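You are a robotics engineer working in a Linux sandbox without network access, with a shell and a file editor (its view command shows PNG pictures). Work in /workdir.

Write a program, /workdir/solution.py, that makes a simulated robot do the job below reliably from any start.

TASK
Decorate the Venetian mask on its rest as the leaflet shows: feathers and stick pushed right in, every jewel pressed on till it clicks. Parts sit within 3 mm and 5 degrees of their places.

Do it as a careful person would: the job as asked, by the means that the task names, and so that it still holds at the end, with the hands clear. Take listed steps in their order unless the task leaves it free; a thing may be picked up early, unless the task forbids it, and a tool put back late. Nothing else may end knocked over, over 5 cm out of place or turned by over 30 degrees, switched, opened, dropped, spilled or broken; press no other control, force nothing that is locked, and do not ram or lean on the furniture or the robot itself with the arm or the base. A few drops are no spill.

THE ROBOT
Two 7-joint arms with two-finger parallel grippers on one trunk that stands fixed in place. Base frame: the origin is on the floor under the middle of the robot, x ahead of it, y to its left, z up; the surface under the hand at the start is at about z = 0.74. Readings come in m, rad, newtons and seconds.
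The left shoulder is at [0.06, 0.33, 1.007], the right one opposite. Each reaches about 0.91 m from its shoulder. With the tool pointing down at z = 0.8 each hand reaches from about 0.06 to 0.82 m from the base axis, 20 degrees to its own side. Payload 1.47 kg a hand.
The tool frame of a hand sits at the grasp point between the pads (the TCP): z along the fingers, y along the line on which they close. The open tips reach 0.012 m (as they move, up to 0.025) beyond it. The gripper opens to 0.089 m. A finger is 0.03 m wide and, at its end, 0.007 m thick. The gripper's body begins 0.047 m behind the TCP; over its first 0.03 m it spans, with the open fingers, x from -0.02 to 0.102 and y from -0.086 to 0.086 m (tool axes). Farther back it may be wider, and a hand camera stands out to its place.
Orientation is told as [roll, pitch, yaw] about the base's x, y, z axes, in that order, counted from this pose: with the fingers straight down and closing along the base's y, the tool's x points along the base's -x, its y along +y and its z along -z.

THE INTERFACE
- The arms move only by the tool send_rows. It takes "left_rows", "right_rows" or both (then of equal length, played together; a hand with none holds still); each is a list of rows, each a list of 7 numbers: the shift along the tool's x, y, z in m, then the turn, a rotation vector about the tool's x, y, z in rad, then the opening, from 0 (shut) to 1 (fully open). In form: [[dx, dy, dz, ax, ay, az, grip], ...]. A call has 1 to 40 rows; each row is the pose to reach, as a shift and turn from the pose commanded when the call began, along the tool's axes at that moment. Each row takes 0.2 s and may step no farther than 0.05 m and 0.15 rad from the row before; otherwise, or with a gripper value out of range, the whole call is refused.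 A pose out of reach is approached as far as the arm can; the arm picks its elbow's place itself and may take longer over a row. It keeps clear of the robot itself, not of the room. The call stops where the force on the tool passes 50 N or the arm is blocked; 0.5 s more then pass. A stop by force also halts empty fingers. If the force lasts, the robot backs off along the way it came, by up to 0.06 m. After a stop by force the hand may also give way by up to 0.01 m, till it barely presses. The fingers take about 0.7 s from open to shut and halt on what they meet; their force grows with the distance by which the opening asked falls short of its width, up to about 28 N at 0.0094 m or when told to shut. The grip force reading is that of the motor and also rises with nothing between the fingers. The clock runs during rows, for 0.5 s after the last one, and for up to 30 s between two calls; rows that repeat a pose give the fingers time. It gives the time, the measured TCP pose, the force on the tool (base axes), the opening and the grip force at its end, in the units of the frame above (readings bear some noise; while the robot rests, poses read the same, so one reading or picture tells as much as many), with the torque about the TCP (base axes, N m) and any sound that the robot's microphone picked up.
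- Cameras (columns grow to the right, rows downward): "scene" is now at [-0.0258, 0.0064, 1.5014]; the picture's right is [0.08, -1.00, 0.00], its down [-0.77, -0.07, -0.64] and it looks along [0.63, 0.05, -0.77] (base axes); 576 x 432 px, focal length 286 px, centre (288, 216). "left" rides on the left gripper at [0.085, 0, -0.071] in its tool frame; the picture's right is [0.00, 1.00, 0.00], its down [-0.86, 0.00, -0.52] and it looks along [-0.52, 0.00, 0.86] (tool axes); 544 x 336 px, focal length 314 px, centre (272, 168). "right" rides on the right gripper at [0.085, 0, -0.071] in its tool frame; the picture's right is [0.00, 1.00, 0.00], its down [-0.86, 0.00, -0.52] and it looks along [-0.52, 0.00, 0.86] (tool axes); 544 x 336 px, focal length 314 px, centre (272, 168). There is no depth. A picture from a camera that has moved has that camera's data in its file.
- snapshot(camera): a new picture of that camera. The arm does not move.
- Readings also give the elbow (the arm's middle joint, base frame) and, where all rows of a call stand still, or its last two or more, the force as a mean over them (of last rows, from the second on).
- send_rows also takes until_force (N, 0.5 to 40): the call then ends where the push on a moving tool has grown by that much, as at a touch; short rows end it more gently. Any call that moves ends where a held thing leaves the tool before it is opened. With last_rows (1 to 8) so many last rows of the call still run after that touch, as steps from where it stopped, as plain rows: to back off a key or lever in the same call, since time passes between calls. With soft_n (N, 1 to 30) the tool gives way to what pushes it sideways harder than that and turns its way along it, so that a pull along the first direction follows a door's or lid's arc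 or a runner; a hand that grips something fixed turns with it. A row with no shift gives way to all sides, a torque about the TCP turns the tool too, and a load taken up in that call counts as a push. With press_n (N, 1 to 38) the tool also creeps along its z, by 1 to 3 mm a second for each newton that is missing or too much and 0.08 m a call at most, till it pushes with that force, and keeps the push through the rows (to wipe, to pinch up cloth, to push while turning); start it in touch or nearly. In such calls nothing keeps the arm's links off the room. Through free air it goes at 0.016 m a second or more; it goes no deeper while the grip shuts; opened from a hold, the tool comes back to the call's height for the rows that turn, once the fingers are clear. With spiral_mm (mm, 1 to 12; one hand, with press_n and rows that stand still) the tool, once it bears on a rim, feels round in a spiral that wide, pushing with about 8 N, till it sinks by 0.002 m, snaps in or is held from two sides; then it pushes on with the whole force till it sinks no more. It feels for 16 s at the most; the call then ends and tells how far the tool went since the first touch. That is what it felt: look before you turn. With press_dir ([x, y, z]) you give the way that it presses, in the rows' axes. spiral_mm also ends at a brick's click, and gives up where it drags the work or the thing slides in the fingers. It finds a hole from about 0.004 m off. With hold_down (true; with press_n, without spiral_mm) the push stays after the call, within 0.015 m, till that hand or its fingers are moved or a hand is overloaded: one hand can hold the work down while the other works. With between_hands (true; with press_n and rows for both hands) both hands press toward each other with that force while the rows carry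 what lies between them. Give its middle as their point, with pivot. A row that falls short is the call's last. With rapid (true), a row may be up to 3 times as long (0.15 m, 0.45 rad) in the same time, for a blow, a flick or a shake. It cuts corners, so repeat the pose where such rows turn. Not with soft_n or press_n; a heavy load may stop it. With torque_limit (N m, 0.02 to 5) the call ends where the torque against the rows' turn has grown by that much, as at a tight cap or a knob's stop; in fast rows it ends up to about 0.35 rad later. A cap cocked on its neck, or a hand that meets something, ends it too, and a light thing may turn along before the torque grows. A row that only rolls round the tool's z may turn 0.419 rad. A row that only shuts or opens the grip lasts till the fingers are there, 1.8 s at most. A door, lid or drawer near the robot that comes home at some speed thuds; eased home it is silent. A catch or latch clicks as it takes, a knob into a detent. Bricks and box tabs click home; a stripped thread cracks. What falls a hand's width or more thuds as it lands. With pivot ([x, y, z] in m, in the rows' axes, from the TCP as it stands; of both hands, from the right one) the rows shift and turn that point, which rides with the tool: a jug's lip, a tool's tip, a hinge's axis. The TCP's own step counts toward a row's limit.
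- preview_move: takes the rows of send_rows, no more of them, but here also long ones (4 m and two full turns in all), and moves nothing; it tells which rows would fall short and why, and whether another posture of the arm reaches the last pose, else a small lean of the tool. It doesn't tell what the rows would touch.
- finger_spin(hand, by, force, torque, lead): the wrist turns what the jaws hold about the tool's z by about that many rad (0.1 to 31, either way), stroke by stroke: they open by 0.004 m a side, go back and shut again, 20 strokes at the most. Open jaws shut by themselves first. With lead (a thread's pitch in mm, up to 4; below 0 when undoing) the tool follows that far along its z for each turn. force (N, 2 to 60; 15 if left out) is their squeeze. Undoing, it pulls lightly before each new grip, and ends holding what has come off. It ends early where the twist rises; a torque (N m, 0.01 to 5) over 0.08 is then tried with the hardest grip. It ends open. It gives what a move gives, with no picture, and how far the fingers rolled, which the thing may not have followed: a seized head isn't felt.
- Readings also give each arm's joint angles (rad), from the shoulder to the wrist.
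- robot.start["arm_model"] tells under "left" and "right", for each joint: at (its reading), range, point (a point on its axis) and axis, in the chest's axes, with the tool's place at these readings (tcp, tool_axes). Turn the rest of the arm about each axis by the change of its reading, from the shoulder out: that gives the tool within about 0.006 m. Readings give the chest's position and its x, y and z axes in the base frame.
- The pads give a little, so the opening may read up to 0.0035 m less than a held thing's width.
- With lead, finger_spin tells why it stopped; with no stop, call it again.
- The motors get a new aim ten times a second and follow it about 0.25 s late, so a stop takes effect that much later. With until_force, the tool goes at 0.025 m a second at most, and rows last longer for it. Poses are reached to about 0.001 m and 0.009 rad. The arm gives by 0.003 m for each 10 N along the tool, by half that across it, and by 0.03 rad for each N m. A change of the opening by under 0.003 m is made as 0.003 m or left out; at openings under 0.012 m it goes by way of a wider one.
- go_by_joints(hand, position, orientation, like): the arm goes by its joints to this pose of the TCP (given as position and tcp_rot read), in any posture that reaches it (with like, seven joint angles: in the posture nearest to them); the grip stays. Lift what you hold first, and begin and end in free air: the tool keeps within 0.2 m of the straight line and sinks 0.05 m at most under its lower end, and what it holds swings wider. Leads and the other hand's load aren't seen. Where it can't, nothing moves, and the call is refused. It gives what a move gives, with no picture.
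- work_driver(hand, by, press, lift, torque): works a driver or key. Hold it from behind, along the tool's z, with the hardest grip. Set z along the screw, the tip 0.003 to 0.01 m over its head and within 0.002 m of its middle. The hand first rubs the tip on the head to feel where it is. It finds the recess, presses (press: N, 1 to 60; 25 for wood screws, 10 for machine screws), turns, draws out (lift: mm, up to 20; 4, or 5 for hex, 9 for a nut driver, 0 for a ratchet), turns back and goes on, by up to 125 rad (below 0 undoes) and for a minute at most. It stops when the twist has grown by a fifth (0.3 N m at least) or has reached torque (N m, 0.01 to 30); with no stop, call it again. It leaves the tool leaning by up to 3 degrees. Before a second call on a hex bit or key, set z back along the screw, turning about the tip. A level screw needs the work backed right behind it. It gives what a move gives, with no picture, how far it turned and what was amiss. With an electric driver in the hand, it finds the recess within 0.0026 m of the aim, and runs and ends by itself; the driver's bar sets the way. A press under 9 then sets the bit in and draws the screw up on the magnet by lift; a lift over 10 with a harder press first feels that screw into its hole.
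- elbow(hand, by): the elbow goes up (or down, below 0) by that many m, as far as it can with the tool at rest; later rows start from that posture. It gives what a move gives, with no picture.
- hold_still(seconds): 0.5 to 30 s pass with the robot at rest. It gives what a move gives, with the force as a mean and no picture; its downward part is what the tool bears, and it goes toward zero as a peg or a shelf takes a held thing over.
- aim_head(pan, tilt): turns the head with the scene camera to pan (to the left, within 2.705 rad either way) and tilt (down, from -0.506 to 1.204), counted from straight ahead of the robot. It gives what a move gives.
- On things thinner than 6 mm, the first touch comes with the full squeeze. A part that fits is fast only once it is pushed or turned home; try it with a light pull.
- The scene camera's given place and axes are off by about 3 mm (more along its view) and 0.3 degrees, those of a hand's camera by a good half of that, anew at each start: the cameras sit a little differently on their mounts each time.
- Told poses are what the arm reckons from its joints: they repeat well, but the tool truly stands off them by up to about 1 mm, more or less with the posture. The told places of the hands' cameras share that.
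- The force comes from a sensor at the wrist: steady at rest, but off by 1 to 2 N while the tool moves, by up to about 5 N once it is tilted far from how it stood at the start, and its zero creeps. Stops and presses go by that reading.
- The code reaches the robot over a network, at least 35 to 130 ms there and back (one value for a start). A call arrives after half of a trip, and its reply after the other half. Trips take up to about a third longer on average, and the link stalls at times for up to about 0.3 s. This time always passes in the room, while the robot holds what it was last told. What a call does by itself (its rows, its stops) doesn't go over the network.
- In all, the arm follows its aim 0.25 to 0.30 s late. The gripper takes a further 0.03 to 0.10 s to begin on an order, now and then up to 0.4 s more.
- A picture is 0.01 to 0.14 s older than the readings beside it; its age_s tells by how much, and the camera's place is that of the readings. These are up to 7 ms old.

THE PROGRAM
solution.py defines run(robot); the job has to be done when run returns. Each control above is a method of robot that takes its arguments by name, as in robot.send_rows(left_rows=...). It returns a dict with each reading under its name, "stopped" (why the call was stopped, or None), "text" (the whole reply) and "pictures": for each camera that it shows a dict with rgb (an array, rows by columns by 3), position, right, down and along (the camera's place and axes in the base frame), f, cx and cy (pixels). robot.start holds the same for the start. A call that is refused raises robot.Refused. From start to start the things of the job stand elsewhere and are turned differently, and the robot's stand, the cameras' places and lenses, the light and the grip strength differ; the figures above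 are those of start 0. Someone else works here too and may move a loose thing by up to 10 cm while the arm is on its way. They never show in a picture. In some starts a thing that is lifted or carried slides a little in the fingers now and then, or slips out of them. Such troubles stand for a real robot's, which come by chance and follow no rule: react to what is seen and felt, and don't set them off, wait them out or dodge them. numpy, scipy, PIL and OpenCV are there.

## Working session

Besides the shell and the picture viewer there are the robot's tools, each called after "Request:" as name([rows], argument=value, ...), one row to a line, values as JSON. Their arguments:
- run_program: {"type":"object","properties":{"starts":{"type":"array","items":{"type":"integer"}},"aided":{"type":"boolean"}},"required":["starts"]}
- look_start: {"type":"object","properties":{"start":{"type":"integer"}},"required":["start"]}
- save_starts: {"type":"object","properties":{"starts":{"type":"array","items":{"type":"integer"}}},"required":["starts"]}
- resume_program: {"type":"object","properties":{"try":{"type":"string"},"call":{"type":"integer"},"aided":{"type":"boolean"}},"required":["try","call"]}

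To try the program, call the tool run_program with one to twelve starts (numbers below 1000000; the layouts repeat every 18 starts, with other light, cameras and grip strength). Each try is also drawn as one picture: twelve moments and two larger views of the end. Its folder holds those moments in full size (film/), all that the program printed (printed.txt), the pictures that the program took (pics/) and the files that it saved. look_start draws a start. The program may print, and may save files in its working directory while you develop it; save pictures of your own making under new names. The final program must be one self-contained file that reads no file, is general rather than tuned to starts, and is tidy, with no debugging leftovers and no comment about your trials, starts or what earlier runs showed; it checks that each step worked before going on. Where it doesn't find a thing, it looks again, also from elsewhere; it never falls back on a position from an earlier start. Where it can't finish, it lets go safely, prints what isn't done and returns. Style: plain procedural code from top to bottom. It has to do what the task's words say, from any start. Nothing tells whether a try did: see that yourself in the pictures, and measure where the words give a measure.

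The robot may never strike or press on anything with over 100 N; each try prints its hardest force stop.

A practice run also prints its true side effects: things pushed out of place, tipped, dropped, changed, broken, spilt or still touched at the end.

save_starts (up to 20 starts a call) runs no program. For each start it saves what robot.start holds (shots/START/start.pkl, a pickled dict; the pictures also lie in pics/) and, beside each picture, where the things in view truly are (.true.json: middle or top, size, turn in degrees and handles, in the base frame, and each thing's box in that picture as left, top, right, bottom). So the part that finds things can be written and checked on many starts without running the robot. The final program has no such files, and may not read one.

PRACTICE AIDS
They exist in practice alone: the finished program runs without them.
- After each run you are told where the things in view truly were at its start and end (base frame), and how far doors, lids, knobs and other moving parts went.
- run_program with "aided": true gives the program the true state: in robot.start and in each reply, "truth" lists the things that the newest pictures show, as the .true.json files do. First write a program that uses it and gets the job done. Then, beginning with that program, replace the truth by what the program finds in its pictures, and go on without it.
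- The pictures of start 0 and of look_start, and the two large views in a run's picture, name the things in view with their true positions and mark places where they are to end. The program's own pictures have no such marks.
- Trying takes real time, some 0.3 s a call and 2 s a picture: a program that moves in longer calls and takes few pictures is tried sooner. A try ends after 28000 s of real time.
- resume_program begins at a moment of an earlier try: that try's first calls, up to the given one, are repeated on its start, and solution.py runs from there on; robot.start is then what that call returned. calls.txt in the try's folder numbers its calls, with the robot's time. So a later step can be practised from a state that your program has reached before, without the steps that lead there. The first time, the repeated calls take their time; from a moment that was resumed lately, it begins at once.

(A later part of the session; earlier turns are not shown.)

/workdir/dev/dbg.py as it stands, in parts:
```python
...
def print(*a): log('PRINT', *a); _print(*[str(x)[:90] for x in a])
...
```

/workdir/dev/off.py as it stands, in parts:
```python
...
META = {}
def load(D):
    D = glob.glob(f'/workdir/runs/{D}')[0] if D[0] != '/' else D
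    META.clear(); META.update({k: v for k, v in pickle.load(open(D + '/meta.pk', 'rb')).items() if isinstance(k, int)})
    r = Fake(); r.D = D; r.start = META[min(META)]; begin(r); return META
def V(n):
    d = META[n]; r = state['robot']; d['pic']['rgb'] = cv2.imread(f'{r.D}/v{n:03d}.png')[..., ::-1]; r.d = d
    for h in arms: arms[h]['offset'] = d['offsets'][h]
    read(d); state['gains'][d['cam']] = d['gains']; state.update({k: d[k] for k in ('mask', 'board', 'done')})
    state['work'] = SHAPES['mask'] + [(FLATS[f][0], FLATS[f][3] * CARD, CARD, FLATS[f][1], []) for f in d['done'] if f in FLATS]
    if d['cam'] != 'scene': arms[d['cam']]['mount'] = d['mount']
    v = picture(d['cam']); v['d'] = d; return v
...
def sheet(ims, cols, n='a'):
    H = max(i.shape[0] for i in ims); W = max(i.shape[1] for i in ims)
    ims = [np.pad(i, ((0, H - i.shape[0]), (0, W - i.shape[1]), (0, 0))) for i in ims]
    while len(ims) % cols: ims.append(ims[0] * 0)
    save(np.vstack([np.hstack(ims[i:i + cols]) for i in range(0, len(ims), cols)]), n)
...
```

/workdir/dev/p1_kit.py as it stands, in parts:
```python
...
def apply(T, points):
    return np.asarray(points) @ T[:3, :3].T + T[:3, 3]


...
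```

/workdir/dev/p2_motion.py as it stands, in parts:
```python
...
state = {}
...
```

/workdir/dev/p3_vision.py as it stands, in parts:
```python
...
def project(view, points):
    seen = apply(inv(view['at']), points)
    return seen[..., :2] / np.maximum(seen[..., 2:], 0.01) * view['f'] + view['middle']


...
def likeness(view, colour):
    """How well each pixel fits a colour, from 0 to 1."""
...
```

```bash
cd /workdir; cp dev/final_042.py solution.py
cd runs; for s in 337 350 346 356; do echo == $s; awk '/STEP mask/{n++} n>=1' 048_start$s/log.txt | awk '/STEP stick/{k++} k==1' | cut -c1-140 | head -24; done
```

```text
== 337
[373] STEP stick t 773.3 cpu 15
[373]   search stick 0.47 (49.0 41.1 -13.0 0.0 0.0 39.8)
[373]   fit stick 1 0.36 (45.7 40.8 -13.0 0.0 0.0 38.5)
[376]   search stick 0.47 (52.8 46.4 -13.0 0.0 0.0 38.5)
[376]   fit stick 1 0.25 (49.9 49.7 -12.8 0.0 -0.1 34.8)
[376]   search stick 0.47 (52.8 46.4 -13.0 0.0 0.0 38.5)
[376]   fit stick 1 0.22 (49.1 51.4 -6.6 0.1 -2.8 35.5)
[376]   search stick 0.41 (44.8 46.2 7.0 0.0 0.0 38.5)
[376]   fit stick 1 0.18 (43.7 47.1 11.1 0.0 1.5 39.0)
[378]   fit stick 2 0.26 (49.8 50.3 -11.2 -0.0 2.2 33.9)
[378]   fit stick 1 0.27 (49.8 50.4 -12.0 0.0 0.0 33.9)
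[378]   search stick 0.22 (-85.0 41.1 -13.0 0.0 0.0 -80.2)
[378]   fit stick 1 0.23 (-81.5 41.8 -13.0 0.0 -0.0 -82.2)
[378]   search stick 0.33 (-174.3 -183.1 -13.0 0.0 0.0 34.8)
[378]   fit stick 1 0.37 (-176.5 -180.5 -13.0 0.0 0.0 32.7)
[382]   search stick 0.46 (-173.5 -176.8 -13.0 0.0 0.0 32.7)
[382]   fit stick 1 0.38 (-174.1 -176.5 -12.3 0.0 -0.6 32.2)
[382]   search stick 0.46 (-173.5 -176.8 -13.0 0.0 0.0 32.7)
[382]   fit stick 1 0.39 (-175.4 -176.5 -9.8 -0.0 -0.1 32.1)
[382]   search stick 0.33 (-194.6 -183.1 7.0 0.0 0.0 32.7)
[382]   fit stick 1 0.35 (-191.1 -181.3 5.3 -0.0 0.8 31.9)
[384]   fit stick 2 0.36 (-170.7 -177.1 -20.2 -0.0 -3.4 33.0)
[384]   fit stick 1 0.35 (-170.5 -176.9 -12.0 -0.0 -0.0 33.0)
[386]     mv r 2.5 (-127.6 -150.0 6.4) F (0.2 0.0 -0.1) w 18.5 
== 350
[254] STEP stick t 509.6 cpu 7
[254]   search stick 0.23 (-72.2 -78.4 -13.0 0.0 0.0 89.8)
[254]   fit stick 1 0.41 (-70.0 -78.4 -13.0 -0.1 -0.0 90.1)
[254]   search stick 0.32 (-173.8 -181.9 -13.0 0.0 0.0 34.8)
[254]   fit stick 1 0.33 (-175.0 -183.5 -13.0 -0.0 -0.0 35.0)
[256]   search stick 0.46 (-172.0 -174.6 -13.0 0.0 0.0 32.0)
[256]   fit stick 1 0.39 (-172.9 -175.5 -12.7 -0.0 -0.7 32.2)
[256]   search stick 0.46 (-172.0 -174.6 -13.0 0.0 0.0 32.0)
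[256]   fit stick 1 0.42 (-173.1 -175.9 -13.3 -0.0 -1.2 32.3)
[256]   search stick 0.33 (-195.3 -183.7 7.0 0.0 0.0 32.0)
[256]   fit stick 1 0.35 (-190.9 -182.3 3.6 0.0 -0.0 32.1)
[258]   fit stick 2 0.38 (-169.7 -175.8 -20.3 -0.0 -3.5 32.9)
[258]   fit stick 1 0.39 (-169.4 -175.6 -20.3 -0.0 -3.5 32.9)
[260]     mv r 2.5 (-127.6 -149.4 1.1) F (-0.2 -0.5 0.1) w 18.9 
[261]   take right (-128.2 -149.0 1.2 0.0 -3.4 32.8) off (0.2 0.2 0.1) w 8.5 8.4 28.0
[266]   fit stick 1 0.29 (-61.4 -105.9 7.2 0.4 2.1 -147.3)
[266]   fit work 1 0.00 (0.1 -0.0 0.0 0.0 0.0 -0.1)
[266]   fit work 1 0.17 (-1.1 4.3 -0.0 0.0 0.0 -0.1)
[266]   fit work 1 0.08 (-1.0 -1.6 0.0 -0.0 0.0 -0.2)
[266] PRINT stick: the mask is not where it was
[268]     mv r  (-109.8 -137.3 57.7) F (-0.1 -0.5 0.2) w 0.0 stopped in row 8 (right hand): the held thing left the tool; the commanded pose
[268] PRINT stick: it slipped out of the fingers
[269]     mv r  (-223.4 -629.2 228.4) F (0.0 -0.8 0.1) w 0.0  heard: thud
[270]     JOINTS right (1.8 0.4 -2.7 2.3 0.2 1.2 -2.2) (0.5 -0.9 -1.0 2.3 -0.7 1.5 -1.4) None dt 4.1
== 346
[360] STEP stick t 749.9 cpu 13
[360]   search stick 0.25 (-172.8 -183.6 -13.0 0.0 0.0 35.0)
[360]   fit stick 1 0.24 (-174.3 -181.6 -13.0 -0.0 -0.0 35.9)
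[362]   search stick 0.30 (-39.3 -87.6 -13.0 0.0 0.0 -145.0)
[362]   fit stick 1 0.42 (-38.4 -87.5 -13.0 -0.1 -0.0 -145.0)
[365]   search stick 0.34 (-175.4 -178.6 -13.0 0.0 0.0 32.0)
[365]   fit stick 1 0.38 (-175.0 -180.6 -12.8 -0.0 -0.2 33.2)
[365]   search stick 0.34 (-175.4 -178.6 -13.0 0.0 0.0 32.0)
[365]   fit stick 1 0.38 (-174.0 -179.8 -13.1 -0.0 -1.5 32.8)
[365]   search stick 0.24 (-15.0 -78.9 7.0 0.0 0.0 -145.0)
[365]   fit stick 1 0.37 (-17.4 -85.0 8.3 -0.1 3.7 -148.0)
[368]   fit stick 2 0.35 (-175.8 -178.3 -21.0 0.0 -3.7 32.1)
[368]   fit stick 1 0.36 (-176.9 -179.0 -21.1 0.0 -3.7 32.1)
[370]     mv r 2.5 (-135.7 -153.2 0.6) F (0.2 0.2 -0.2) w 18.4 
[371]   take right (-135.7 -153.3 0.5 -0.1 -3.9 31.8) off (-0.1 -0.2 0.0) w 8.5 8.5 28.0
[376]   fit stick 1 0.03 (-58.1 -104.1 5.5 0.5 -0.2 -147.3)
[376]   fit work 1 0.07 (-0.0 0.5 0.0 -0.0 0.0 0.1)
[376]   fit work 1 0.35 (-0.1 3.2 -0.0 -0.0 -0.0 -1.7)
[376]   fit work 1 0.36 (-0.5 2.9 -0.0 0.0 0.0 0.0)
[376] PRINT stick: the mask is not where it was
[378]     mv r  (-136.7 -152.4 58.3) F (0.3 0.2 -0.5) w 8.5  heard: thud, thud, thud
[379]     mv r 2.5 (-136.2 -152.3 1.2) F (0.3 0.5 -0.6) w 8.5 
[383]     JOINTS right (-2.7 0.8 2.2 2.3 -0.6 1.5 -1.5) (0.5 -0.9 -1.0 2.3 -0.7 1.5 -1.4) None dt 4.7
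[385]   search work 0.66 (69.0 -98.8 0.0 0.0 0.0 60.0)
== 356
[390] STEP stick t 772.0 cpu 14
[390]   search stick 0.23 (-84.8 42.2 -13.0 0.0 0.0 -80.1)
[390]   fit stick 1 0.24 (-80.3 44.2 -13.1 0.0 -0.0 -83.2)
[390]   search stick 0.45 (49.7 42.7 -13.0 0.0 0.0 39.9)
[390]   fit stick 1 0.36 (46.7 41.7 -13.0 -0.0 0.0 39.2)
[393]   search stick 0.47 (52.5 46.5 -13.0 0.0 0.0 39.2)
[393]   fit stick 1 0.26 (49.6 49.7 -12.8 0.0 -0.1 35.4)
[393]   search stick 0.47 (52.5 46.5 -13.0 0.0 0.0 39.2)
[393]   fit stick 1 0.22 (48.2 52.1 -3.0 0.1 -2.0 35.9)
[393]   search stick 0.41 (45.3 46.1 7.0 0.0 0.0 39.2)
[393]   fit stick 1 0.17 (43.7 48.3 16.1 -0.0 3.0 39.1)
[395]   fit stick 2 0.28 (49.4 50.7 -10.0 -0.0 2.6 34.6)
[395]   fit stick 1 0.26 (49.5 50.6 -12.0 -0.0 -0.0 34.6)
[395]   search stick 0.30 (-174.1 -181.8 -13.0 0.0 0.0 34.9)
[395]   fit stick 1 0.33 (-175.2 -180.5 -13.0 0.0 0.0 33.7)
[399]   search stick 0.47 (-173.2 -172.4 -13.0 0.0 0.0 30.7)
[399]   fit stick 1 0.43 (-173.7 -172.9 -12.5 -0.0 -0.5 31.2)
[399]   search stick 0.47 (-173.2 -172.4 -13.0 0.0 0.0 30.7)
[399]   fit stick 1 0.42 (-174.4 -173.2 -12.0 -0.0 -0.6 31.2)
[399]   search stick 0.33 (-195.3 -180.1 7.0 0.0 0.0 30.7)
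[399]   fit stick 1 0.40 (-190.9 -178.8 3.9 0.0 0.4 31.1)
[401]   fit stick 2 0.41 (-170.7 -173.4 -20.5 -0.0 -3.7 32.0)
[401]   fit stick 1 0.36 (-170.5 -173.3 -20.5 -0.0 -3.7 31.9)
[403]     mv r 2.5 (-129.2 -148.0 1.0) F (-0.1 0.2 0.5) w 18.7 
```

```bash
cd /workdir/runs; cat 048_start342/log.txt | cut -c1-140 | head -12; for s in 337 343 346 347 350 356 358; do echo == $s; awk '/fit work/{f=$0} /EYES/{print f, $3, $4} /UNSEAT|seat trouble|unseat tr|STEP mask/{print}' 048_start$s/log.txt | sed 's/  */ /g; s/np.float64//g; s/fit work 1//' | cut -c1-80 | head -26; done
```

```text
[0] MODE 2
[4]   search work 0.89 (474.3 128.0 777.0 0.0 0.0 0.0)
[4]   fit work 1 0.89 (472.4 129.9 777.0 -0.0 -0.0 0.1)
[6]   search work 0.30 (10.3 0.1 -0.0 0.0 0.0 2.0)
[6] Traceback (most recent call last):
  File "solution.py", line 1855, in run
    _run(Spy(robot))
    ~~~~^^^^^^^^^^^^
  File "solution.py", line 1778, in run
    names = [name for name in names if not persist(step, name)]
                                           ~~~~~~~^^^^^^^^^^^^
  File "solution.py", line 1889, in persist
== 337
[36] UNSEAT -5.5 -3.3 -1.1
[49]  0.97 (-4.9 -3.1 2.9 0.1 3.3 2.2) (4.5 4.3)
[56]  0.96 (-0.6 -0.3 -0.1 -0.0 0.3 0.1) (0.0 0.1)
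[56] UNSEAT -2.3 2.3 1.6
[67]  0.96 (-1.9 1.4 2.9 0.0 3.0 0.6) (4.4 4.4)
[74]  0.96 (-0.6 0.3 -0.1 0.0 0.2 0.0) (0.1 0.0)
[74] UNSEAT -0.8 -4.9 2.6
[85]  0.97 (-0.8 -3.8 2.7 -0.0 3.1 0.4) (4.1 4.1)
[92]  0.97 (0.6 -0.8 -0.3 -0.0 0.3 0.2) (-0.2 -0.1)
[92] UNSEAT -4.0 -4.2 -3.2
[103]  0.97 (-2.5 -3.3 2.9 0.0 3.1 1.1) (4.4 4.3)
[110]  0.96 (0.2 -0.6 0.0 0.0 0.3 0.2) (0.2 0.1)
[189] UNSEAT -0.1 -3.1 0.5
[199] STEP mask t 411.1 cpu 5
[201]  0.97 (-1.2 -2.7 3.1 0.1 3.1 0.5) (4.6 4.4)
[208]  0.97 (0.3 -0.6 0.0 0.0 0.3 -0.1) (0.2 0.2)
== 343
[36] UNSEAT -3.5 -4.5 0.2
[48]  0.97 (-2.8 -3.9 2.9 0.0 2.9 1.4) (4.3 4.2)
[55]  0.97 (-0.0 -0.9 0.0 0.1 0.1 0.3) (0.1 0.0)
[55] UNSEAT -2.3 -2.4 0.2
[66]  0.96 (-1.8 -2.9 2.7 0.0 2.8 0.1) (4.1 4.0)
[73]  0.97 (-0.2 -0.2 -0.0 -0.0 0.0 0.1) (-0.0 -0.0)
[73] UNSEAT -3.6 -0.4 -0.4
[84]  0.97 (-3.9 -0.2 3.1 -0.0 3.1 -0.3) (4.5 4.6)
[91]  0.97 (-0.7 0.1 0.1 0.1 0.0 -0.1) (0.2 0.1)
[91] UNSEAT -4.3 -4.7 -1.8
[102]  0.97 (-3.3 -3.4 2.7 0.1 3.1 1.7) (4.3 4.1)
[109]  0.97 (-0.6 -0.4 -0.3 0.0 0.1 -0.1) (-0.2 -0.3)
[165] UNSEAT 1.6 2.9 1.2
[196]  0.97 (1.6 3.2 2.3 -0.3 2.5 -0.5) (3.2 3.7)
[203]  0.97 (-0.8 0.0 -0.1 0.1 0.0 0.1) (0.0 -0.1)
[227] STEP mask t 449.4 cpu 6
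[229]  0.97 (-0.0 0.9 0.1 0.1 -0.0 0.5) (0.1 0.0)
== 346
[36] UNSEAT -3.3 -0.0 1.1
[49]  0.97 (-3.3 -0.1 3.1 0.0 3.0 1.1) (4.5 4.5)
[56]  0.97 (0.3 -0.6 0.1 -0.0 0.1 0.2) (0.1 0.1)
[56] UNSEAT -2.1 -5.1 1.9
[67]  0.97 (-0.7 -3.4 2.9 0.1 2.8 0.4) (4.3 4.1)
[74]  0.97 (0.5 -0.6 -0.0 -0.0 0.1 0.2) (-0.0 0.0)
[74] UNSEAT -2.2 -3.9 -4.1
[85]  0.96 (-0.9 -3.7 2.9 0.0 2.9 0.4) (4.3 4.2)
[92]  0.97 (0.6 -0.8 -0.1 -0.1 0.1 0.2) (-0.1 0.1)
[92] UNSEAT -1.8 -4.9 -0.2
[103]  0.97 (-0.5 -3.8 2.9 0.1 2.8 0.2) (4.3 4.2)
[110]  0.97 (0.5 -0.9 -0.0 -0.0 0.1 0.1) (0.0 0.1)
[131] UNSEAT -6.2 0.4 1.6
[164]  0.98 (-5.5 -0.6 3.2 -0.0 3.3 0.3) (4.8 4.8)
[171]  0.97 (-0.4 -0.2 -0.2 -0.0 0.3 -0.1) (-0.0 -0.0)
[232] STEP mask t 498.8 cpu 6
[234]  0.96 (0.7 0.5 0.2 -0.0 0.1 0.2) (0.2 0.2)
[387]  0.57 (64.3 -89.7 -0.8 6.9 1.3 64.7) (6.4 -6.8)
[392]  0.56 (64.1 -90.0 -0.8 7.0 1.4 64.6) (6.5 -6.9)
[397]  0.56 (63.9 -90.2 -1.3 7.0 1.6 64.6) (6.1 -7.2)
[402]  0.56 (64.2 -90.3 -1.4 7.1 1.5 64.5) (6.1 -7.5)
[407]  0.56 (64.3 -90.2 -1.0 7.0 1.2 64.5) (6.3 -7.2)
[412]  0.56 (64.2 -89.9 -0.9 6.9 1.3 64.5) (6.4 -6.9)
[417]  0.56 (64.2 -90.1 -0.7 7.1 1.2 64.5) (6.6 -6.9)
[422]  0.56 (64.4 -89.8 -1.2 7.0 1.2 64.5) (6.1 -7.3)
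[427]  0.56 (64.4 -89.8 -1.0 7.0 1.3 64.5) (6.3 -7.1)
== 347
[37] UNSEAT -0.4 -3.1 0.9
[49]  0.97 (-1.0 -3.2 3.0 -0.0 2.9 0.7) (4.3 4.4)
[56]  0.97 (0.4 -0.6 0.2 -0.1 0.2 0.4) (0.2 0.3)
[56] UNSEAT -3.1 -0.3 -0.3
[67]  0.97 (-3.0 -0.9 2.9 -0.1 3.0 0.2) (4.1 4.4)
[74]  0.96 (-0.4 0.3 -0.1 -0.0 0.1 -0.0) (-0.1 -0.0)
[74] UNSEAT -2.5 2.2 1.4
[85]  0.97 (-2.2 2.3 3.4 -0.1 0.4 0.4) (3.4 3.7)
[92]  0.96 (-0.3 0.4 -0.1 -0.1 0.1 0.1) (-0.2 0.0)
[92] UNSEAT -4.8 0.1 0.9
[103]  0.97 (-3.8 0.4 3.1 -0.1 2.9 0.3) (4.4 4.5)
[110]  0.97 (-0.7 0.1 -0.1 -0.1 0.1 0.2) (-0.1 0.1)
[132] UNSEAT 3.9 -2.1 2.8
[201] STEP mask t 420.2 cpu 5
[204]  0.98 (-0.5 -0.0 -1.6 -0.2 0.6 0.3) (-1.5 -1.2)
[263] UNSEAT 3.3 3.4 -0.3
[295]  0.87 (2.3 3.1 2.2 0.0 2.2 -0.8) (3.2 3.2)
[302]  0.85 (-1.1 -1.0 -0.1 0.1 -0.0 -0.0) (-0.0 -0.2)
[685] STEP mask t 1325.5 cpu 37
[687]  0.82 (-0.4 0.4 -0.3 -0.2 -0.1 -0.2) (-0.5 -0.2)
[687] UNSEAT -2.1 -3.1 1.2
[696] STEP mask t 1344.5 cpu 37
[698]  0.83 (-2.1 -2.7 2.5 -0.3 2.7 0.8) (3.5 4.0)
[705]  0.85 (1.3 -1.2 2.1 0.1 2.1 -0.1) (3.1 2.9)
[712]  0.81 (0.1 -1.2 -0.4 -0.3 0.2 0.1) (-0.6 -0.1)
== 350
[36] UNSEAT -0.9 -2.9 0.0
[49]  0.96 (-0.6 -2.8 2.8 0.0 2.7 -0.2) (4.1 4.1)
[56]  0.95 (0.3 -1.1 0.2 -0.1 0.0 -0.0) (0.1 0.2)
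[56] UNSEAT -2.8 -1.8 0.5
[67]  0.95 (-1.9 -3.2 3.0 0.0 2.8 0.6) (4.4 4.3)
[74]  0.96 (0.4 -0.7 0.1 0.0 0.0 0.4) (0.1 0.1)
[74] UNSEAT -3.2 -4.0 0.1
[85]  0.96 (-1.9 -3.4 3.0 0.1 2.8 0.9) (4.5 4.2)
[92]  0.95 (0.7 -0.8 -0.2 0.0 -0.1 0.1) (-0.2 -0.3)
[92] UNSEAT -0.4 -3.4 -0.9
[103]  0.96 (0.3 -3.8 3.0 0.1 2.6 -0.0) (4.3 4.1)
[110]  0.95 (0.5 -0.9 0.0 0.0 -0.0 0.2) (0.0 0.0)
[188] UNSEAT 0.7 -3.0 3.5
[198] STEP mask t 394.0 cpu 5
[200]  0.96 (0.5 -2.5 2.8 0.4 2.3 0.5) (4.3 3.5)
[207]  0.95 (0.1 -0.0 -0.0 0.0 -0.0 -0.1) (-0.0 -0.1)
== 356
[36] UNSEAT -2.6 -2.3 -0.7
[49]  0.96 (-1.6 -2.4 2.8 -0.0 2.9 -0.2) (4.1 4.2)
[56]  0.95 (-0.1 0.6 -0.3 0.0 0.2 -0.2) (-0.2 -0.3)
[56] UNSEAT -0.2 -3.3 1.5
[67]  0.96 (0.4 -3.1 2.4 0.1 2.8 0.2) (3.8 3.6)
[74]  0.96 (0.1 0.2 -0.2 -0.0 0.2 -0.2) (-0.1 -0.1)
[74] UNSEAT -4.0 -1.4 3.8
[85]  0.96 (-4.2 -1.6 2.8 0.1 3.0 1.6) (4.3 4.1)
[92]  0.96 (-0.3 -0.2 -0.3 -0.0 0.3 0.0) (-0.2 -0.2)
[92] UNSEAT -3.3 1.6 1.1
[103]  0.97 (-3.1 1.1 2.7 0.0 3.0 0.1) (4.1 4.1)
[110]  0.96 (-0.2 0.4 -0.1 0.1 0.1 -0.1) (0.1 -0.1)
[169] UNSEAT 1.9 6.6 -0.4
[202]  0.96 (0.8 3.5 2.5 -0.3 2.7 -0.2) (3.5 4.1)
[209]  0.96 (-0.7 -0.2 -0.1 -0.2 0.1 -0.1) (-0.2 0.1)
[229] STEP mask t 464.4 cpu 6
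[231]  0.96 (0.1 0.5 -0.4 -0.1 0.2 0.1) (-0.4 -0.1)
[419]  0.56 (56.9 -73.7 -0.7 7.2 1.8 71.5) (7.1 -6.7)
[424]  0.57 (56.7 -73.6 -0.5 7.1 1.8 71.6) (7.1 -6.5)
[429]  0.56 (56.4 -74.1 -1.4 7.3 2.0 71.4) (6.6 -7.4)
[434]  0.56 (56.6 -73.8 -0.7 7.3 1.8 71.5) (7.1 -6.9)
[439]  0.57 (56.3 -73.8 -1.1 7.1 1.9 71.5) (6.6 -6.9)
[444]  0.57 (56.6 -74.2 -1.7 7.3 2.2 71.4) (6.3 -7.7)
[449]  0.57 (56.3 -74.1 -1.4 7.3 2.0 71.4) (6.6 -7.4)
[454]  0.56 (56.7 -74.1 -0.9 7.2 2.0 71.5) (7.0 -6.8)
[459]  0.57 (56.7 -73.8 -0.9 7.3 1.9 71.5) (6.9 -7.0)
== 358
[36] UNSEAT -6.3 0.2 -0.8
[48]  0.97 (-5.3 -0.1 3.2 0.0 3.1 0.1) (4.7 4.7)
[55]  0.97 (-0.4 0.1 0.0 0.1 0.1 -0.3) (0.2 -0.0)
[55] UNSEAT -5.1 2.9 3.0
[66]  0.97 (-3.2 0.9 3.1 0.1 3.0 0.1) (4.6 4.5)
[73]  0.96 (-0.5 -0.2 0.2 -0.0 0.1 -0.1) (0.2 0.2)
[73] UNSEAT -4.6 -5.1 1.6
[84]  0.97 (-3.1 -2.8 3.0 0.1 3.0 1.4) (4.6 4.3)
[91]  0.97 (0.7 -0.7 0.0 0.0 0.2 0.1) (0.1 0.1)
[91] UNSEAT -4.2 -4.6 0.1
[102]  0.97 (-2.7 -3.4 2.9 0.1 2.9 1.1) (4.3 4.2)
[109]  0.96 (0.1 -0.8 -0.2 -0.0 0.1 -0.5) (-0.2 -0.1)
[130] UNSEAT -3.3 0.2 -1.6
[161]  0.97 (-4.0 -0.2 3.2 -0.1 3.0 -0.5) (4.5 4.7)
[168]  0.96 (0.1 -0.7 -0.0 0.0 0.1 -0.5) (0.1 -0.0)
[233] STEP mask t 477.7 cpu 6
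[235]  0.96 (-0.1 1.0 0.2 0.0 0.1 0.3) (0.3 0.2)
[368] UNSEAT 1.3 -5.2 1.6
[400]  0.92 (0.2 -4.0 2.6 0.3 2.6 -0.2) (4.2 3.6)
[407]  0.91 (0.8 -1.7 2.6 0.9 2.0 -0.4) (4.4 2.7)
[414]  0.89 (0.4 -1.1 -0.0 0.3 0.3 -0.1) (0.4 -0.1)
[755] STEP mask t 1477.7 cpu 40
[758]  0.88 (-0.4 0.6 -0.0 0.3 -0.2 0.3) (0.1 -0.4)
[758] UNSEAT -3.4 -0.2 0.3
[768] STEP mask t 1513.7 cpu 40
[770]  0.88 (-4.0 0.2 2.9 0.4 2.8 -0.1) (4.6 3.8)
```

```bash
cd /workdir/runs; for s in 337 343 346 347 350 356 358; do echo == $s; awk '/UNSEAT/{n++} n>=5' 048_start$s/log.txt | awk '/STEP/{print substr($0,1,40)} /EYES/{e=1; print; next} e&&/truth/{if($0!~/card/ && $0!~/-2[0-9][0-9]\.|-3[0-9][0-9]\./) print; next} {e=0} /PRINT|UNSEAT|CHECK/{print}' | sed 's/  */ /g' | cut -c1-90 | awk '/STEP crown/{exit} /FAILED/{exit} {print}' | head -34; done | head -210
```

```text
== 337
[189] UNSEAT -0.1 -3.1 0.5
[199] STEP mask t 411.1 cpu 5
[201] EYES (4.6 4.4)
[201] truth purple feather (97.8 77.5 -15.0) -54.0 5
[201] truth orange feather (122.8 -2.5 -16.0) -90.0 5
[201] truth teal feather (99.8 -79.5 -15.0) -123.0 5
[201] truth gold stick (-104.2 -137.5 -7.0) 122.0 2
[208] EYES (0.2 0.2)
[208] truth purple feather (102.8 78.5 -14.0) -55.0 2
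[208] truth orange feather (126.8 -1.5 -13.0) -90.0 2
[208] truth teal feather (101.8 -79.5 -13.0) -124.0 2
[208] truth gold stick (-104.2 -134.5 -15.0) 123.0 3
[208] STEP purple feather t 432.5 cpu 5
[246] STEP orange feather t 513.9 cpu 7
[258] STEP teal feather t 536.3 cpu 8
[302] PRINT teal feather: it was not found
[341] PRINT teal feather: it was not found
[373] STEP stick t 773.3 cpu 15
[390] PRINT stick: it slipped out of the fingers
[409] PRINT stick: the mask is not where it was
[423] PRINT stick: the mask is not in sight
[431] PRINT stick: the mask is not in sight
[439] PRINT stick: the mask is not in sight
== 343
[165] UNSEAT 1.6 2.9 1.2
[174] STEP stick t 344.9 cpu 4
[186] PRINT stick: the mask is not where it was
[196] EYES (3.2 3.7)
[196] truth purple feather (104.6 78.6 -16.0) -58.0 5
[196] truth orange feather (127.6 1.6 -16.0) -91.0 5
[196] truth teal feather (107.6 -76.4 -16.0) -122.0 5
[203] EYES (0.0 -0.1)
[203] truth purple feather (102.6 78.6 -14.0) -57.0 3
[203] truth orange feather (126.6 0.6 -14.0) -90.0 3
[203] truth teal feather (108.6 -79.4 -15.0) -121.0 4
[227] CHECK stick (0.7 -0.7 0.1 0.0 -0.0 -0.4)
[227] STEP mask t 449.4 cpu 6
[229] EYES (0.1 0.0)
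[229] truth purple feather (102.6 79.6 -14.0) -56.0 3
[229] truth orange feather (127.6 1.6 -14.0) -89.0 3
[229] truth teal feather (109.6 -77.4 -15.0) -120.0 4
[229] truth gold stick (-103.4 -132.4 -15.0) 122.0 3
[229] STEP purple feather t 451.8 cpu 6
[266] STEP orange feather t 526.3 cpu 8
[288] STEP teal feather t 573.0 cpu 9
[336] PRINT teal feather: it was not found
[376] PRINT teal feather: it was not found
[416] PRINT teal feather: it was not found
== 346
[131] UNSEAT -6.2 0.4 1.6
[141] STEP orange feather t 306.8 cpu 3
[154] PRINT orange feather: the mask is not where it was
[164] EYES (4.8 4.8)
[164] truth purple feather (95.9 77.2 -14.6) -56.0 5
[171] EYES (-0.0 -0.0)
[171] truth purple feather (103.9 77.2 -13.6) -57.0 2
[196] CHECK orange feather (1.6 -0.0 0.0 0.0 -0.5 0.1)
[196] STEP teal feather t 435.2 cpu 5
[214] CHECK teal feather (1.1 -0.5 0.0 0.0 -0.3 -0.3)
[214] STEP stick t 467.2 cpu 5
[232] CHECK stick (-0.4 -0.6 0.0 0.0 -0.1 -0.3)
[232] STEP mask t 498.8 cpu 6
[234] EYES (0.2 0.2)
[234] truth purple feather (102.9 80.2 -13.6) -55.0 3
[234] truth orange feather (125.9 0.2 -12.6) -90.0 2
[234] truth teal feather (101.9 -77.8 -12.6) -124.0 2
[234] truth gold stick (-102.1 -132.8 -14.6) 122.0 3
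[234] STEP purple feather t 501.1 cpu 6
[247] STEP orange feather t 533.3 cpu 6
[282] PRINT orange feather: it was not found
[310] PRINT orange feather: it was not found
[343] PRINT orange feather: it was not found
== 347
[132] UNSEAT 3.9 -2.1 2.8
[143] STEP orange feather t 305.6 cpu 3
[162] CHECK orange feather (1.4 0.1 0.1 -0.0 -0.6 0.2)
[162] STEP teal feather t 345.3 cpu 4
[181] CHECK teal feather (1.3 -1.3 0.0 -0.0 -0.4 -0.7)
[181] STEP stick t 380.4 cpu 4
[201] CHECK stick (0.4 -0.5 0.0 0.0 -0.1 -0.2)
[201] STEP mask t 420.2 cpu 5
[204] EYES (-1.5 -1.2)
[204] truth purple feather (103.8 78.8 -14.3) -57.0 2
[204] truth orange feather (125.8 0.8 -13.3) -90.0 2
[204] truth teal feather (101.8 -77.2 -13.3) -124.0 2
[204] truth gold stick (-102.2 -133.2 -15.3) 122.0 3
== 350
[188] UNSEAT 0.7 -3.0 3.5
[198] STEP mask t 394.0 cpu 5
[200] EYES (4.3 3.5)
[200] truth purple feather (99.9 77.9 -14.9) -55.0 4
[200] truth orange feather (124.9 -0.1 -15.9) -89.0 5
[200] truth teal feather (101.9 -79.1 -15.9) -123.0 5
[200] truth gold stick (-103.1 -136.1 -8.9) 122.0 2
[207] EYES (-0.0 -0.1)
[207] truth purple feather (101.9 78.9 -12.9) -56.0 2
[207] truth orange feather (124.9 -0.1 -12.9) -90.0 2
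[207] truth teal feather (99.9 -79.1 -12.9) -126.0 2
[207] truth gold stick (-104.1 -134.1 -14.9) 123.0 3
[207] STEP purple feather t 414.8 cpu 5
[229] STEP orange feather t 459.9 cpu 6
[241] STEP teal feather t 481.7 cpu 6
[254] STEP stick t 509.6 cpu 7
[266] PRINT stick: the mask is not where it was
[268] PRINT stick: it slipped out of the fingers
[278] PRINT stick: the mask is not in sight
[286] PRINT stick: the mask is not in sight
[294] PRINT stick: the mask is not in sight
== 356
[169] UNSEAT 1.9 6.6 -0.4
[179] STEP stick t 359.5 cpu 4
[192] PRINT stick: the mask is not where it was
[202] EYES (3.5 4.1)
[202] truth purple feather (102.8 82.1 -16.0) -56.0 5
[202] truth orange feather (125.8 4.1 -16.0) -90.0 5
[202] truth teal feather (101.8 -74.9 -15.0) -124.0 5
[209] EYES (-0.2 0.1)
[209] truth purple feather (101.8 80.1 -14.0) -55.0 3
[209] truth orange feather (125.8 0.1 -14.0) -90.0 2
[209] truth teal feather (100.8 -79.9 -14.0) -125.0 2
[229] CHECK stick (0.6 -0.5 0.1 0.0 -0.0 -0.2)
[229] STEP mask t 464.4 cpu 6
[231] EYES (-0.4 -0.1)
[231] truth purple feather (102.8 81.1 -14.0) -55.0 3
[231] truth orange feather (126.8 1.1 -14.0) -89.0 2
[231] truth teal feather (101.8 -78.9 -14.0) -125.0 2
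[231] truth gold stick (-104.2 -131.9 -15.0) 122.0 3
[231] STEP purple feather t 466.7 cpu 6
[270] PRINT purple feather: it was not found
[308] PRINT purple feather: it was not found
[346] PRINT purple feather: it was not found
== 358
[130] UNSEAT -3.3 0.2 -1.6
[139] STEP orange feather t 283.5 cpu 3
[151] PRINT orange feather: the mask is not where it was
[161] EYES (4.5 4.7)
[161] truth purple feather (97.9 75.6 -15.0) -57.0 5
[168] EYES (0.1 -0.0)
[168] truth purple feather (103.9 76.6 -14.0) -57.0 3
[191] CHECK orange feather (1.5 -0.4 0.0 0.0 -0.3 -0.1)
[191] STEP teal feather t 390.4 cpu 5
[209] CHECK teal feather (1.4 -0.3 0.0 0.0 -0.4 -0.2)
[209] STEP stick t 423.2 cpu 5
[233] CHECK stick (0.7 -0.7 0.0 0.0 -0.0 -0.6)
[233] STEP mask t 477.7 cpu 6
[235] EYES (0.3 0.2)
[235] truth purple feather (102.9 80.6 -14.0) -56.0 3
[235] truth orange feather (124.9 0.6 -13.0) -90.0 2
[235] truth teal feather (100.9 -76.4 -13.0) -124.0 2
[235] truth gold stick (-104.1 -132.4 -15.0) 122.0 3
[235] STEP purple feather t 480.1 cpu 6
[248] STEP orange feather t 508.4 cpu 7
[269] STEP teal feather t 549.7 cpu 8
[281] STEP stick t 570.4 cpu 8
```

```bash
cd /workdir/dev; sed -n 1,16p p4_jewelvision.py; ls ../runs/048_start342 ../runs/048_start342/pics; cat > /tmp/a.py <<'E'
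import sys; sys.path.insert(0,'/workdir/dev')
from off import *
load('048_start342'); print(list(META)); v=V(6); M=state['mask']
print(np.percentile(v['rgb'].max(2),[50,80,95]), v['rgb'].reshape(-1,3).mean(0))
a=np.uint8(np.clip(v['rgb'],0,255)); w=np.uint8(np.dstack([likeness(v,'white')*255]*3))
hsv=cv2.cvtColor(v['rgb'],cv2.COLOR_RGB2HSV); px=project(v,apply(M,[(0,0,0),(0.01,0.04,0),(0.01,-0.04,0)])).astype(int); print([ (v['rgb'][y,x].round(),hsv[y,x].round(2)) for x,y in px])
sheet([a,w],2)
E
python3 /tmp/a.py
```

```text
# ---------------------------------------------------------------- what is on the mask

DEPTH = 23 * MM
STICK_SAG = pose((0, 0, -0.6 * MM), pitch=2.9 * DEG)
FEATHER_SAG = pose((MM, 0, -0.6 * MM), pitch=2 * DEG)


def place_of(name):
    if name in SOCKETS:
        sag = STICK_SAG if name == 'stick' else FEATHER_SAG
        return state['mask'] @ SOCKETS[name] @ sag @ pose((-DEPTH, 0, 0))
    return raised(state['mask'], CARD * FLATS[name][3])


../runs/048_start342:
calls.txt
film
film.png
log.txt
meta.pk
pics
printed.txt
solution.py
v004.png
v006.png

../runs/048_start342/pics:
000_left.json
000_left.png
000_right.json
000_right.png
000_scene.json
000_scene.png
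005_scene.json
005_scene.png
008_left.json
008_left.png
[4, 6]
[126.49 191.44 217.61] [114.41 115.83 113.74]
[(array([174., 194., 218.], dtype=float32), array([212.96,   0.2 , 218.17], dtype=float32)), (array([162., 182., 204.], dtype=float32), array([211.16,   0.21, 204.2 ], dtype=float32)), (array([162., 183., 205.], dtype=float32), array([211.34,   0.21, 204.79], dtype=float32))]
```

View /workdir/pics/a.png

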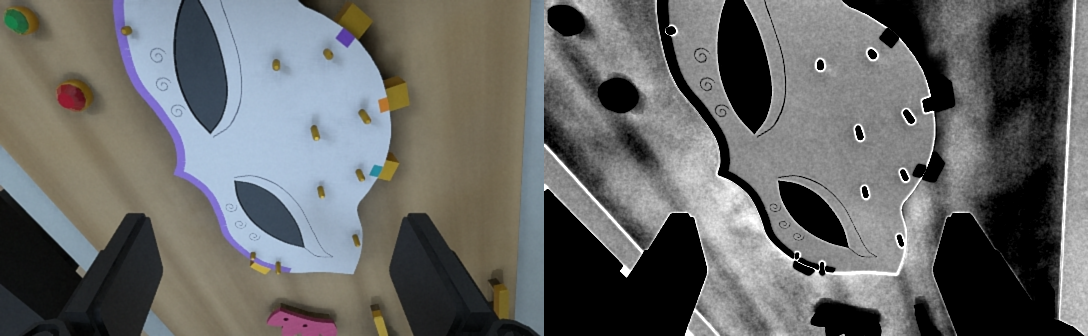

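```bash
cd /workdir/dev; ls; wc -l p*.py; cat mk.sh; cat p8_run.py
```

```text
a1.py
a10.py
a11.py
a12.py
a2.py
a3.py
a4.py
a5.py
a6.py
a7.py
a8.py
a9.py
b1.py
b2.py
b3.py
b4.py
b5.py
b6.py
b7.py
b8.py
b9.py
bak10
bak11
bak12
bak13
bak14
bak15
bak5
bak6
bak7
bak8
bak9
c0.py
c1.py
c20.py
c21.py
c22.py
c23.py
c24.py
c25.py
c26.py
c27.py
c28.py
c29.py
c30.py
c31.py
c32.py
c33.py
c34.py
c35.py
c36.py
c37.py
c38.py
c39.py
c40.py
c41.py
c42.py
c43.py
c44.py
c45.py
c46.py
c47.py
c48.py
c49.py
c50.py
c51.py
c52.py
c53.py
c54.py
c55.py
c56.py
c57.py
c58.py
c59.py
c60.py
c61.py
c62.py
c63.py
c64.py
c65.py
c66.py
c67.py
c68.py
c70.py
c71.py
c72.py
c73.py
c74.py
c75.py
c76.py
c77.py
c78.py
c79.py
c80.py
c81.py
c82.py
c83.py
c84.py
c85.py
c86.py
c87.py
c88.py
cal0.pkl
cal7.pkl
dbg.py
e1.py
e10.py
e11.py
e12.py
e13.py
e14.py
e15.py
e16.py
e17.py
e18.py
e19.py
e2.py
e20.py
e21.py
e3.py
e4.py
e5.py
e6.py
e7.py
e8.py
e9.py
ed.py
fin.py
final_029.py
final_035.py
final_036.py
final_040.py
final_042.py
final_045.py
g1.py
jd.py
jlist.pkl
lib0.py
lint.py
maskortho.pkl
mk.sh
mont.py
off.py
ov.pkl
p1_kit.py
p2_motion.py
p3_vision.py
p4_jewelvision.py
p5_find.py
p6_parts.py
p7_jewels.py
p8_run.py
pv.sh
rs.py
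st.py
sym.pkl
t1.py
t2.py
t3.py
t4.py
t5.py
t6.py
t7.py
t8.py
v0.py
x1.py
x10.py
x2.py
x3.py
x4.py
x5.py
x6.py
x7.py
x8.py
x9.py
y1.py
y2.py
  182 p1_kit.py
  204 p2_motion.py
  217 p3_vision.py
  273 p4_jewelvision.py
  224 p5_find.py
  309 p6_parts.py
  327 p7_jewels.py
   48 p8_run.py
 1784 total
#!/bin/sh
# mk.sh [extra files]: builds solution.py with debugging; "mk.sh final" builds it without
cd /workdir/dev
if [ "$1" = final ]; then cat p[0-9]_*.py > ../solution.py; else cat p[0-9]_*.py dbg.py "$@" > ../solution.py; fi
python3 lint.py


# ---------------------------------------------------------------- the job

def persist(step, name):
    """Tries a step several times, letting go safely and looking anew after each failure; tells
    whether it worked."""
    state.update({'bad grips': [], 'searches': 0})
    for attempt in range(12):
        state['attempt'] = attempt
        try:
            let_go()
            if not state['mask known']:
                prepare()
            elif attempt % 4 == 3:
                seat_mask()
            step(name)
            state['done'].append(name)
            return True
        except (Trouble, state['robot'].Refused) as trouble:
            print(f'{name}: {trouble}')
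            hands = [arm['at'][:3, 3] for arm in arms.values()]
            state['ended at'] = min(hands, key=lambda at: at[2])
            state['overviews'].clear()
            state['searches'] += isinstance(trouble, NotFound)
            if state['searches'] == 3:
                break
    return False


def run(robot):
    """Goes through the stages. Sliding the mask back onto its rest, if that is needed, shakes the
    feathers and the stick out a little."""
    begin(robot)
    seat, undone = ('check the seat of the', lambda _: seat_mask(), ['mask']), []
    for words, step, names in (('put in the', insert_rod, SOCKETS), seat,
                               ('push in again the', insert_rod, state['shaken']),
                               ('lay on the', lay_flat, FLATS),
                               ('set the jewel at the', set_jewel, JEWELS), seat,
                               ('push home the', push_home, SOCKETS)):
        for _ in range(0 if undone else 2):  # A part may come free once the others are in place.
            names = [name for name in names if not persist(step, name)]
        undone += [f'{words} {name}' for name in names]
    with suppress(Trouble, robot.Refused):
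        let_go()
        for hand in arms:
            park(hand)
    print('Not done: ' + '; '.join(undone) if undone else 'The mask is decorated.')
```

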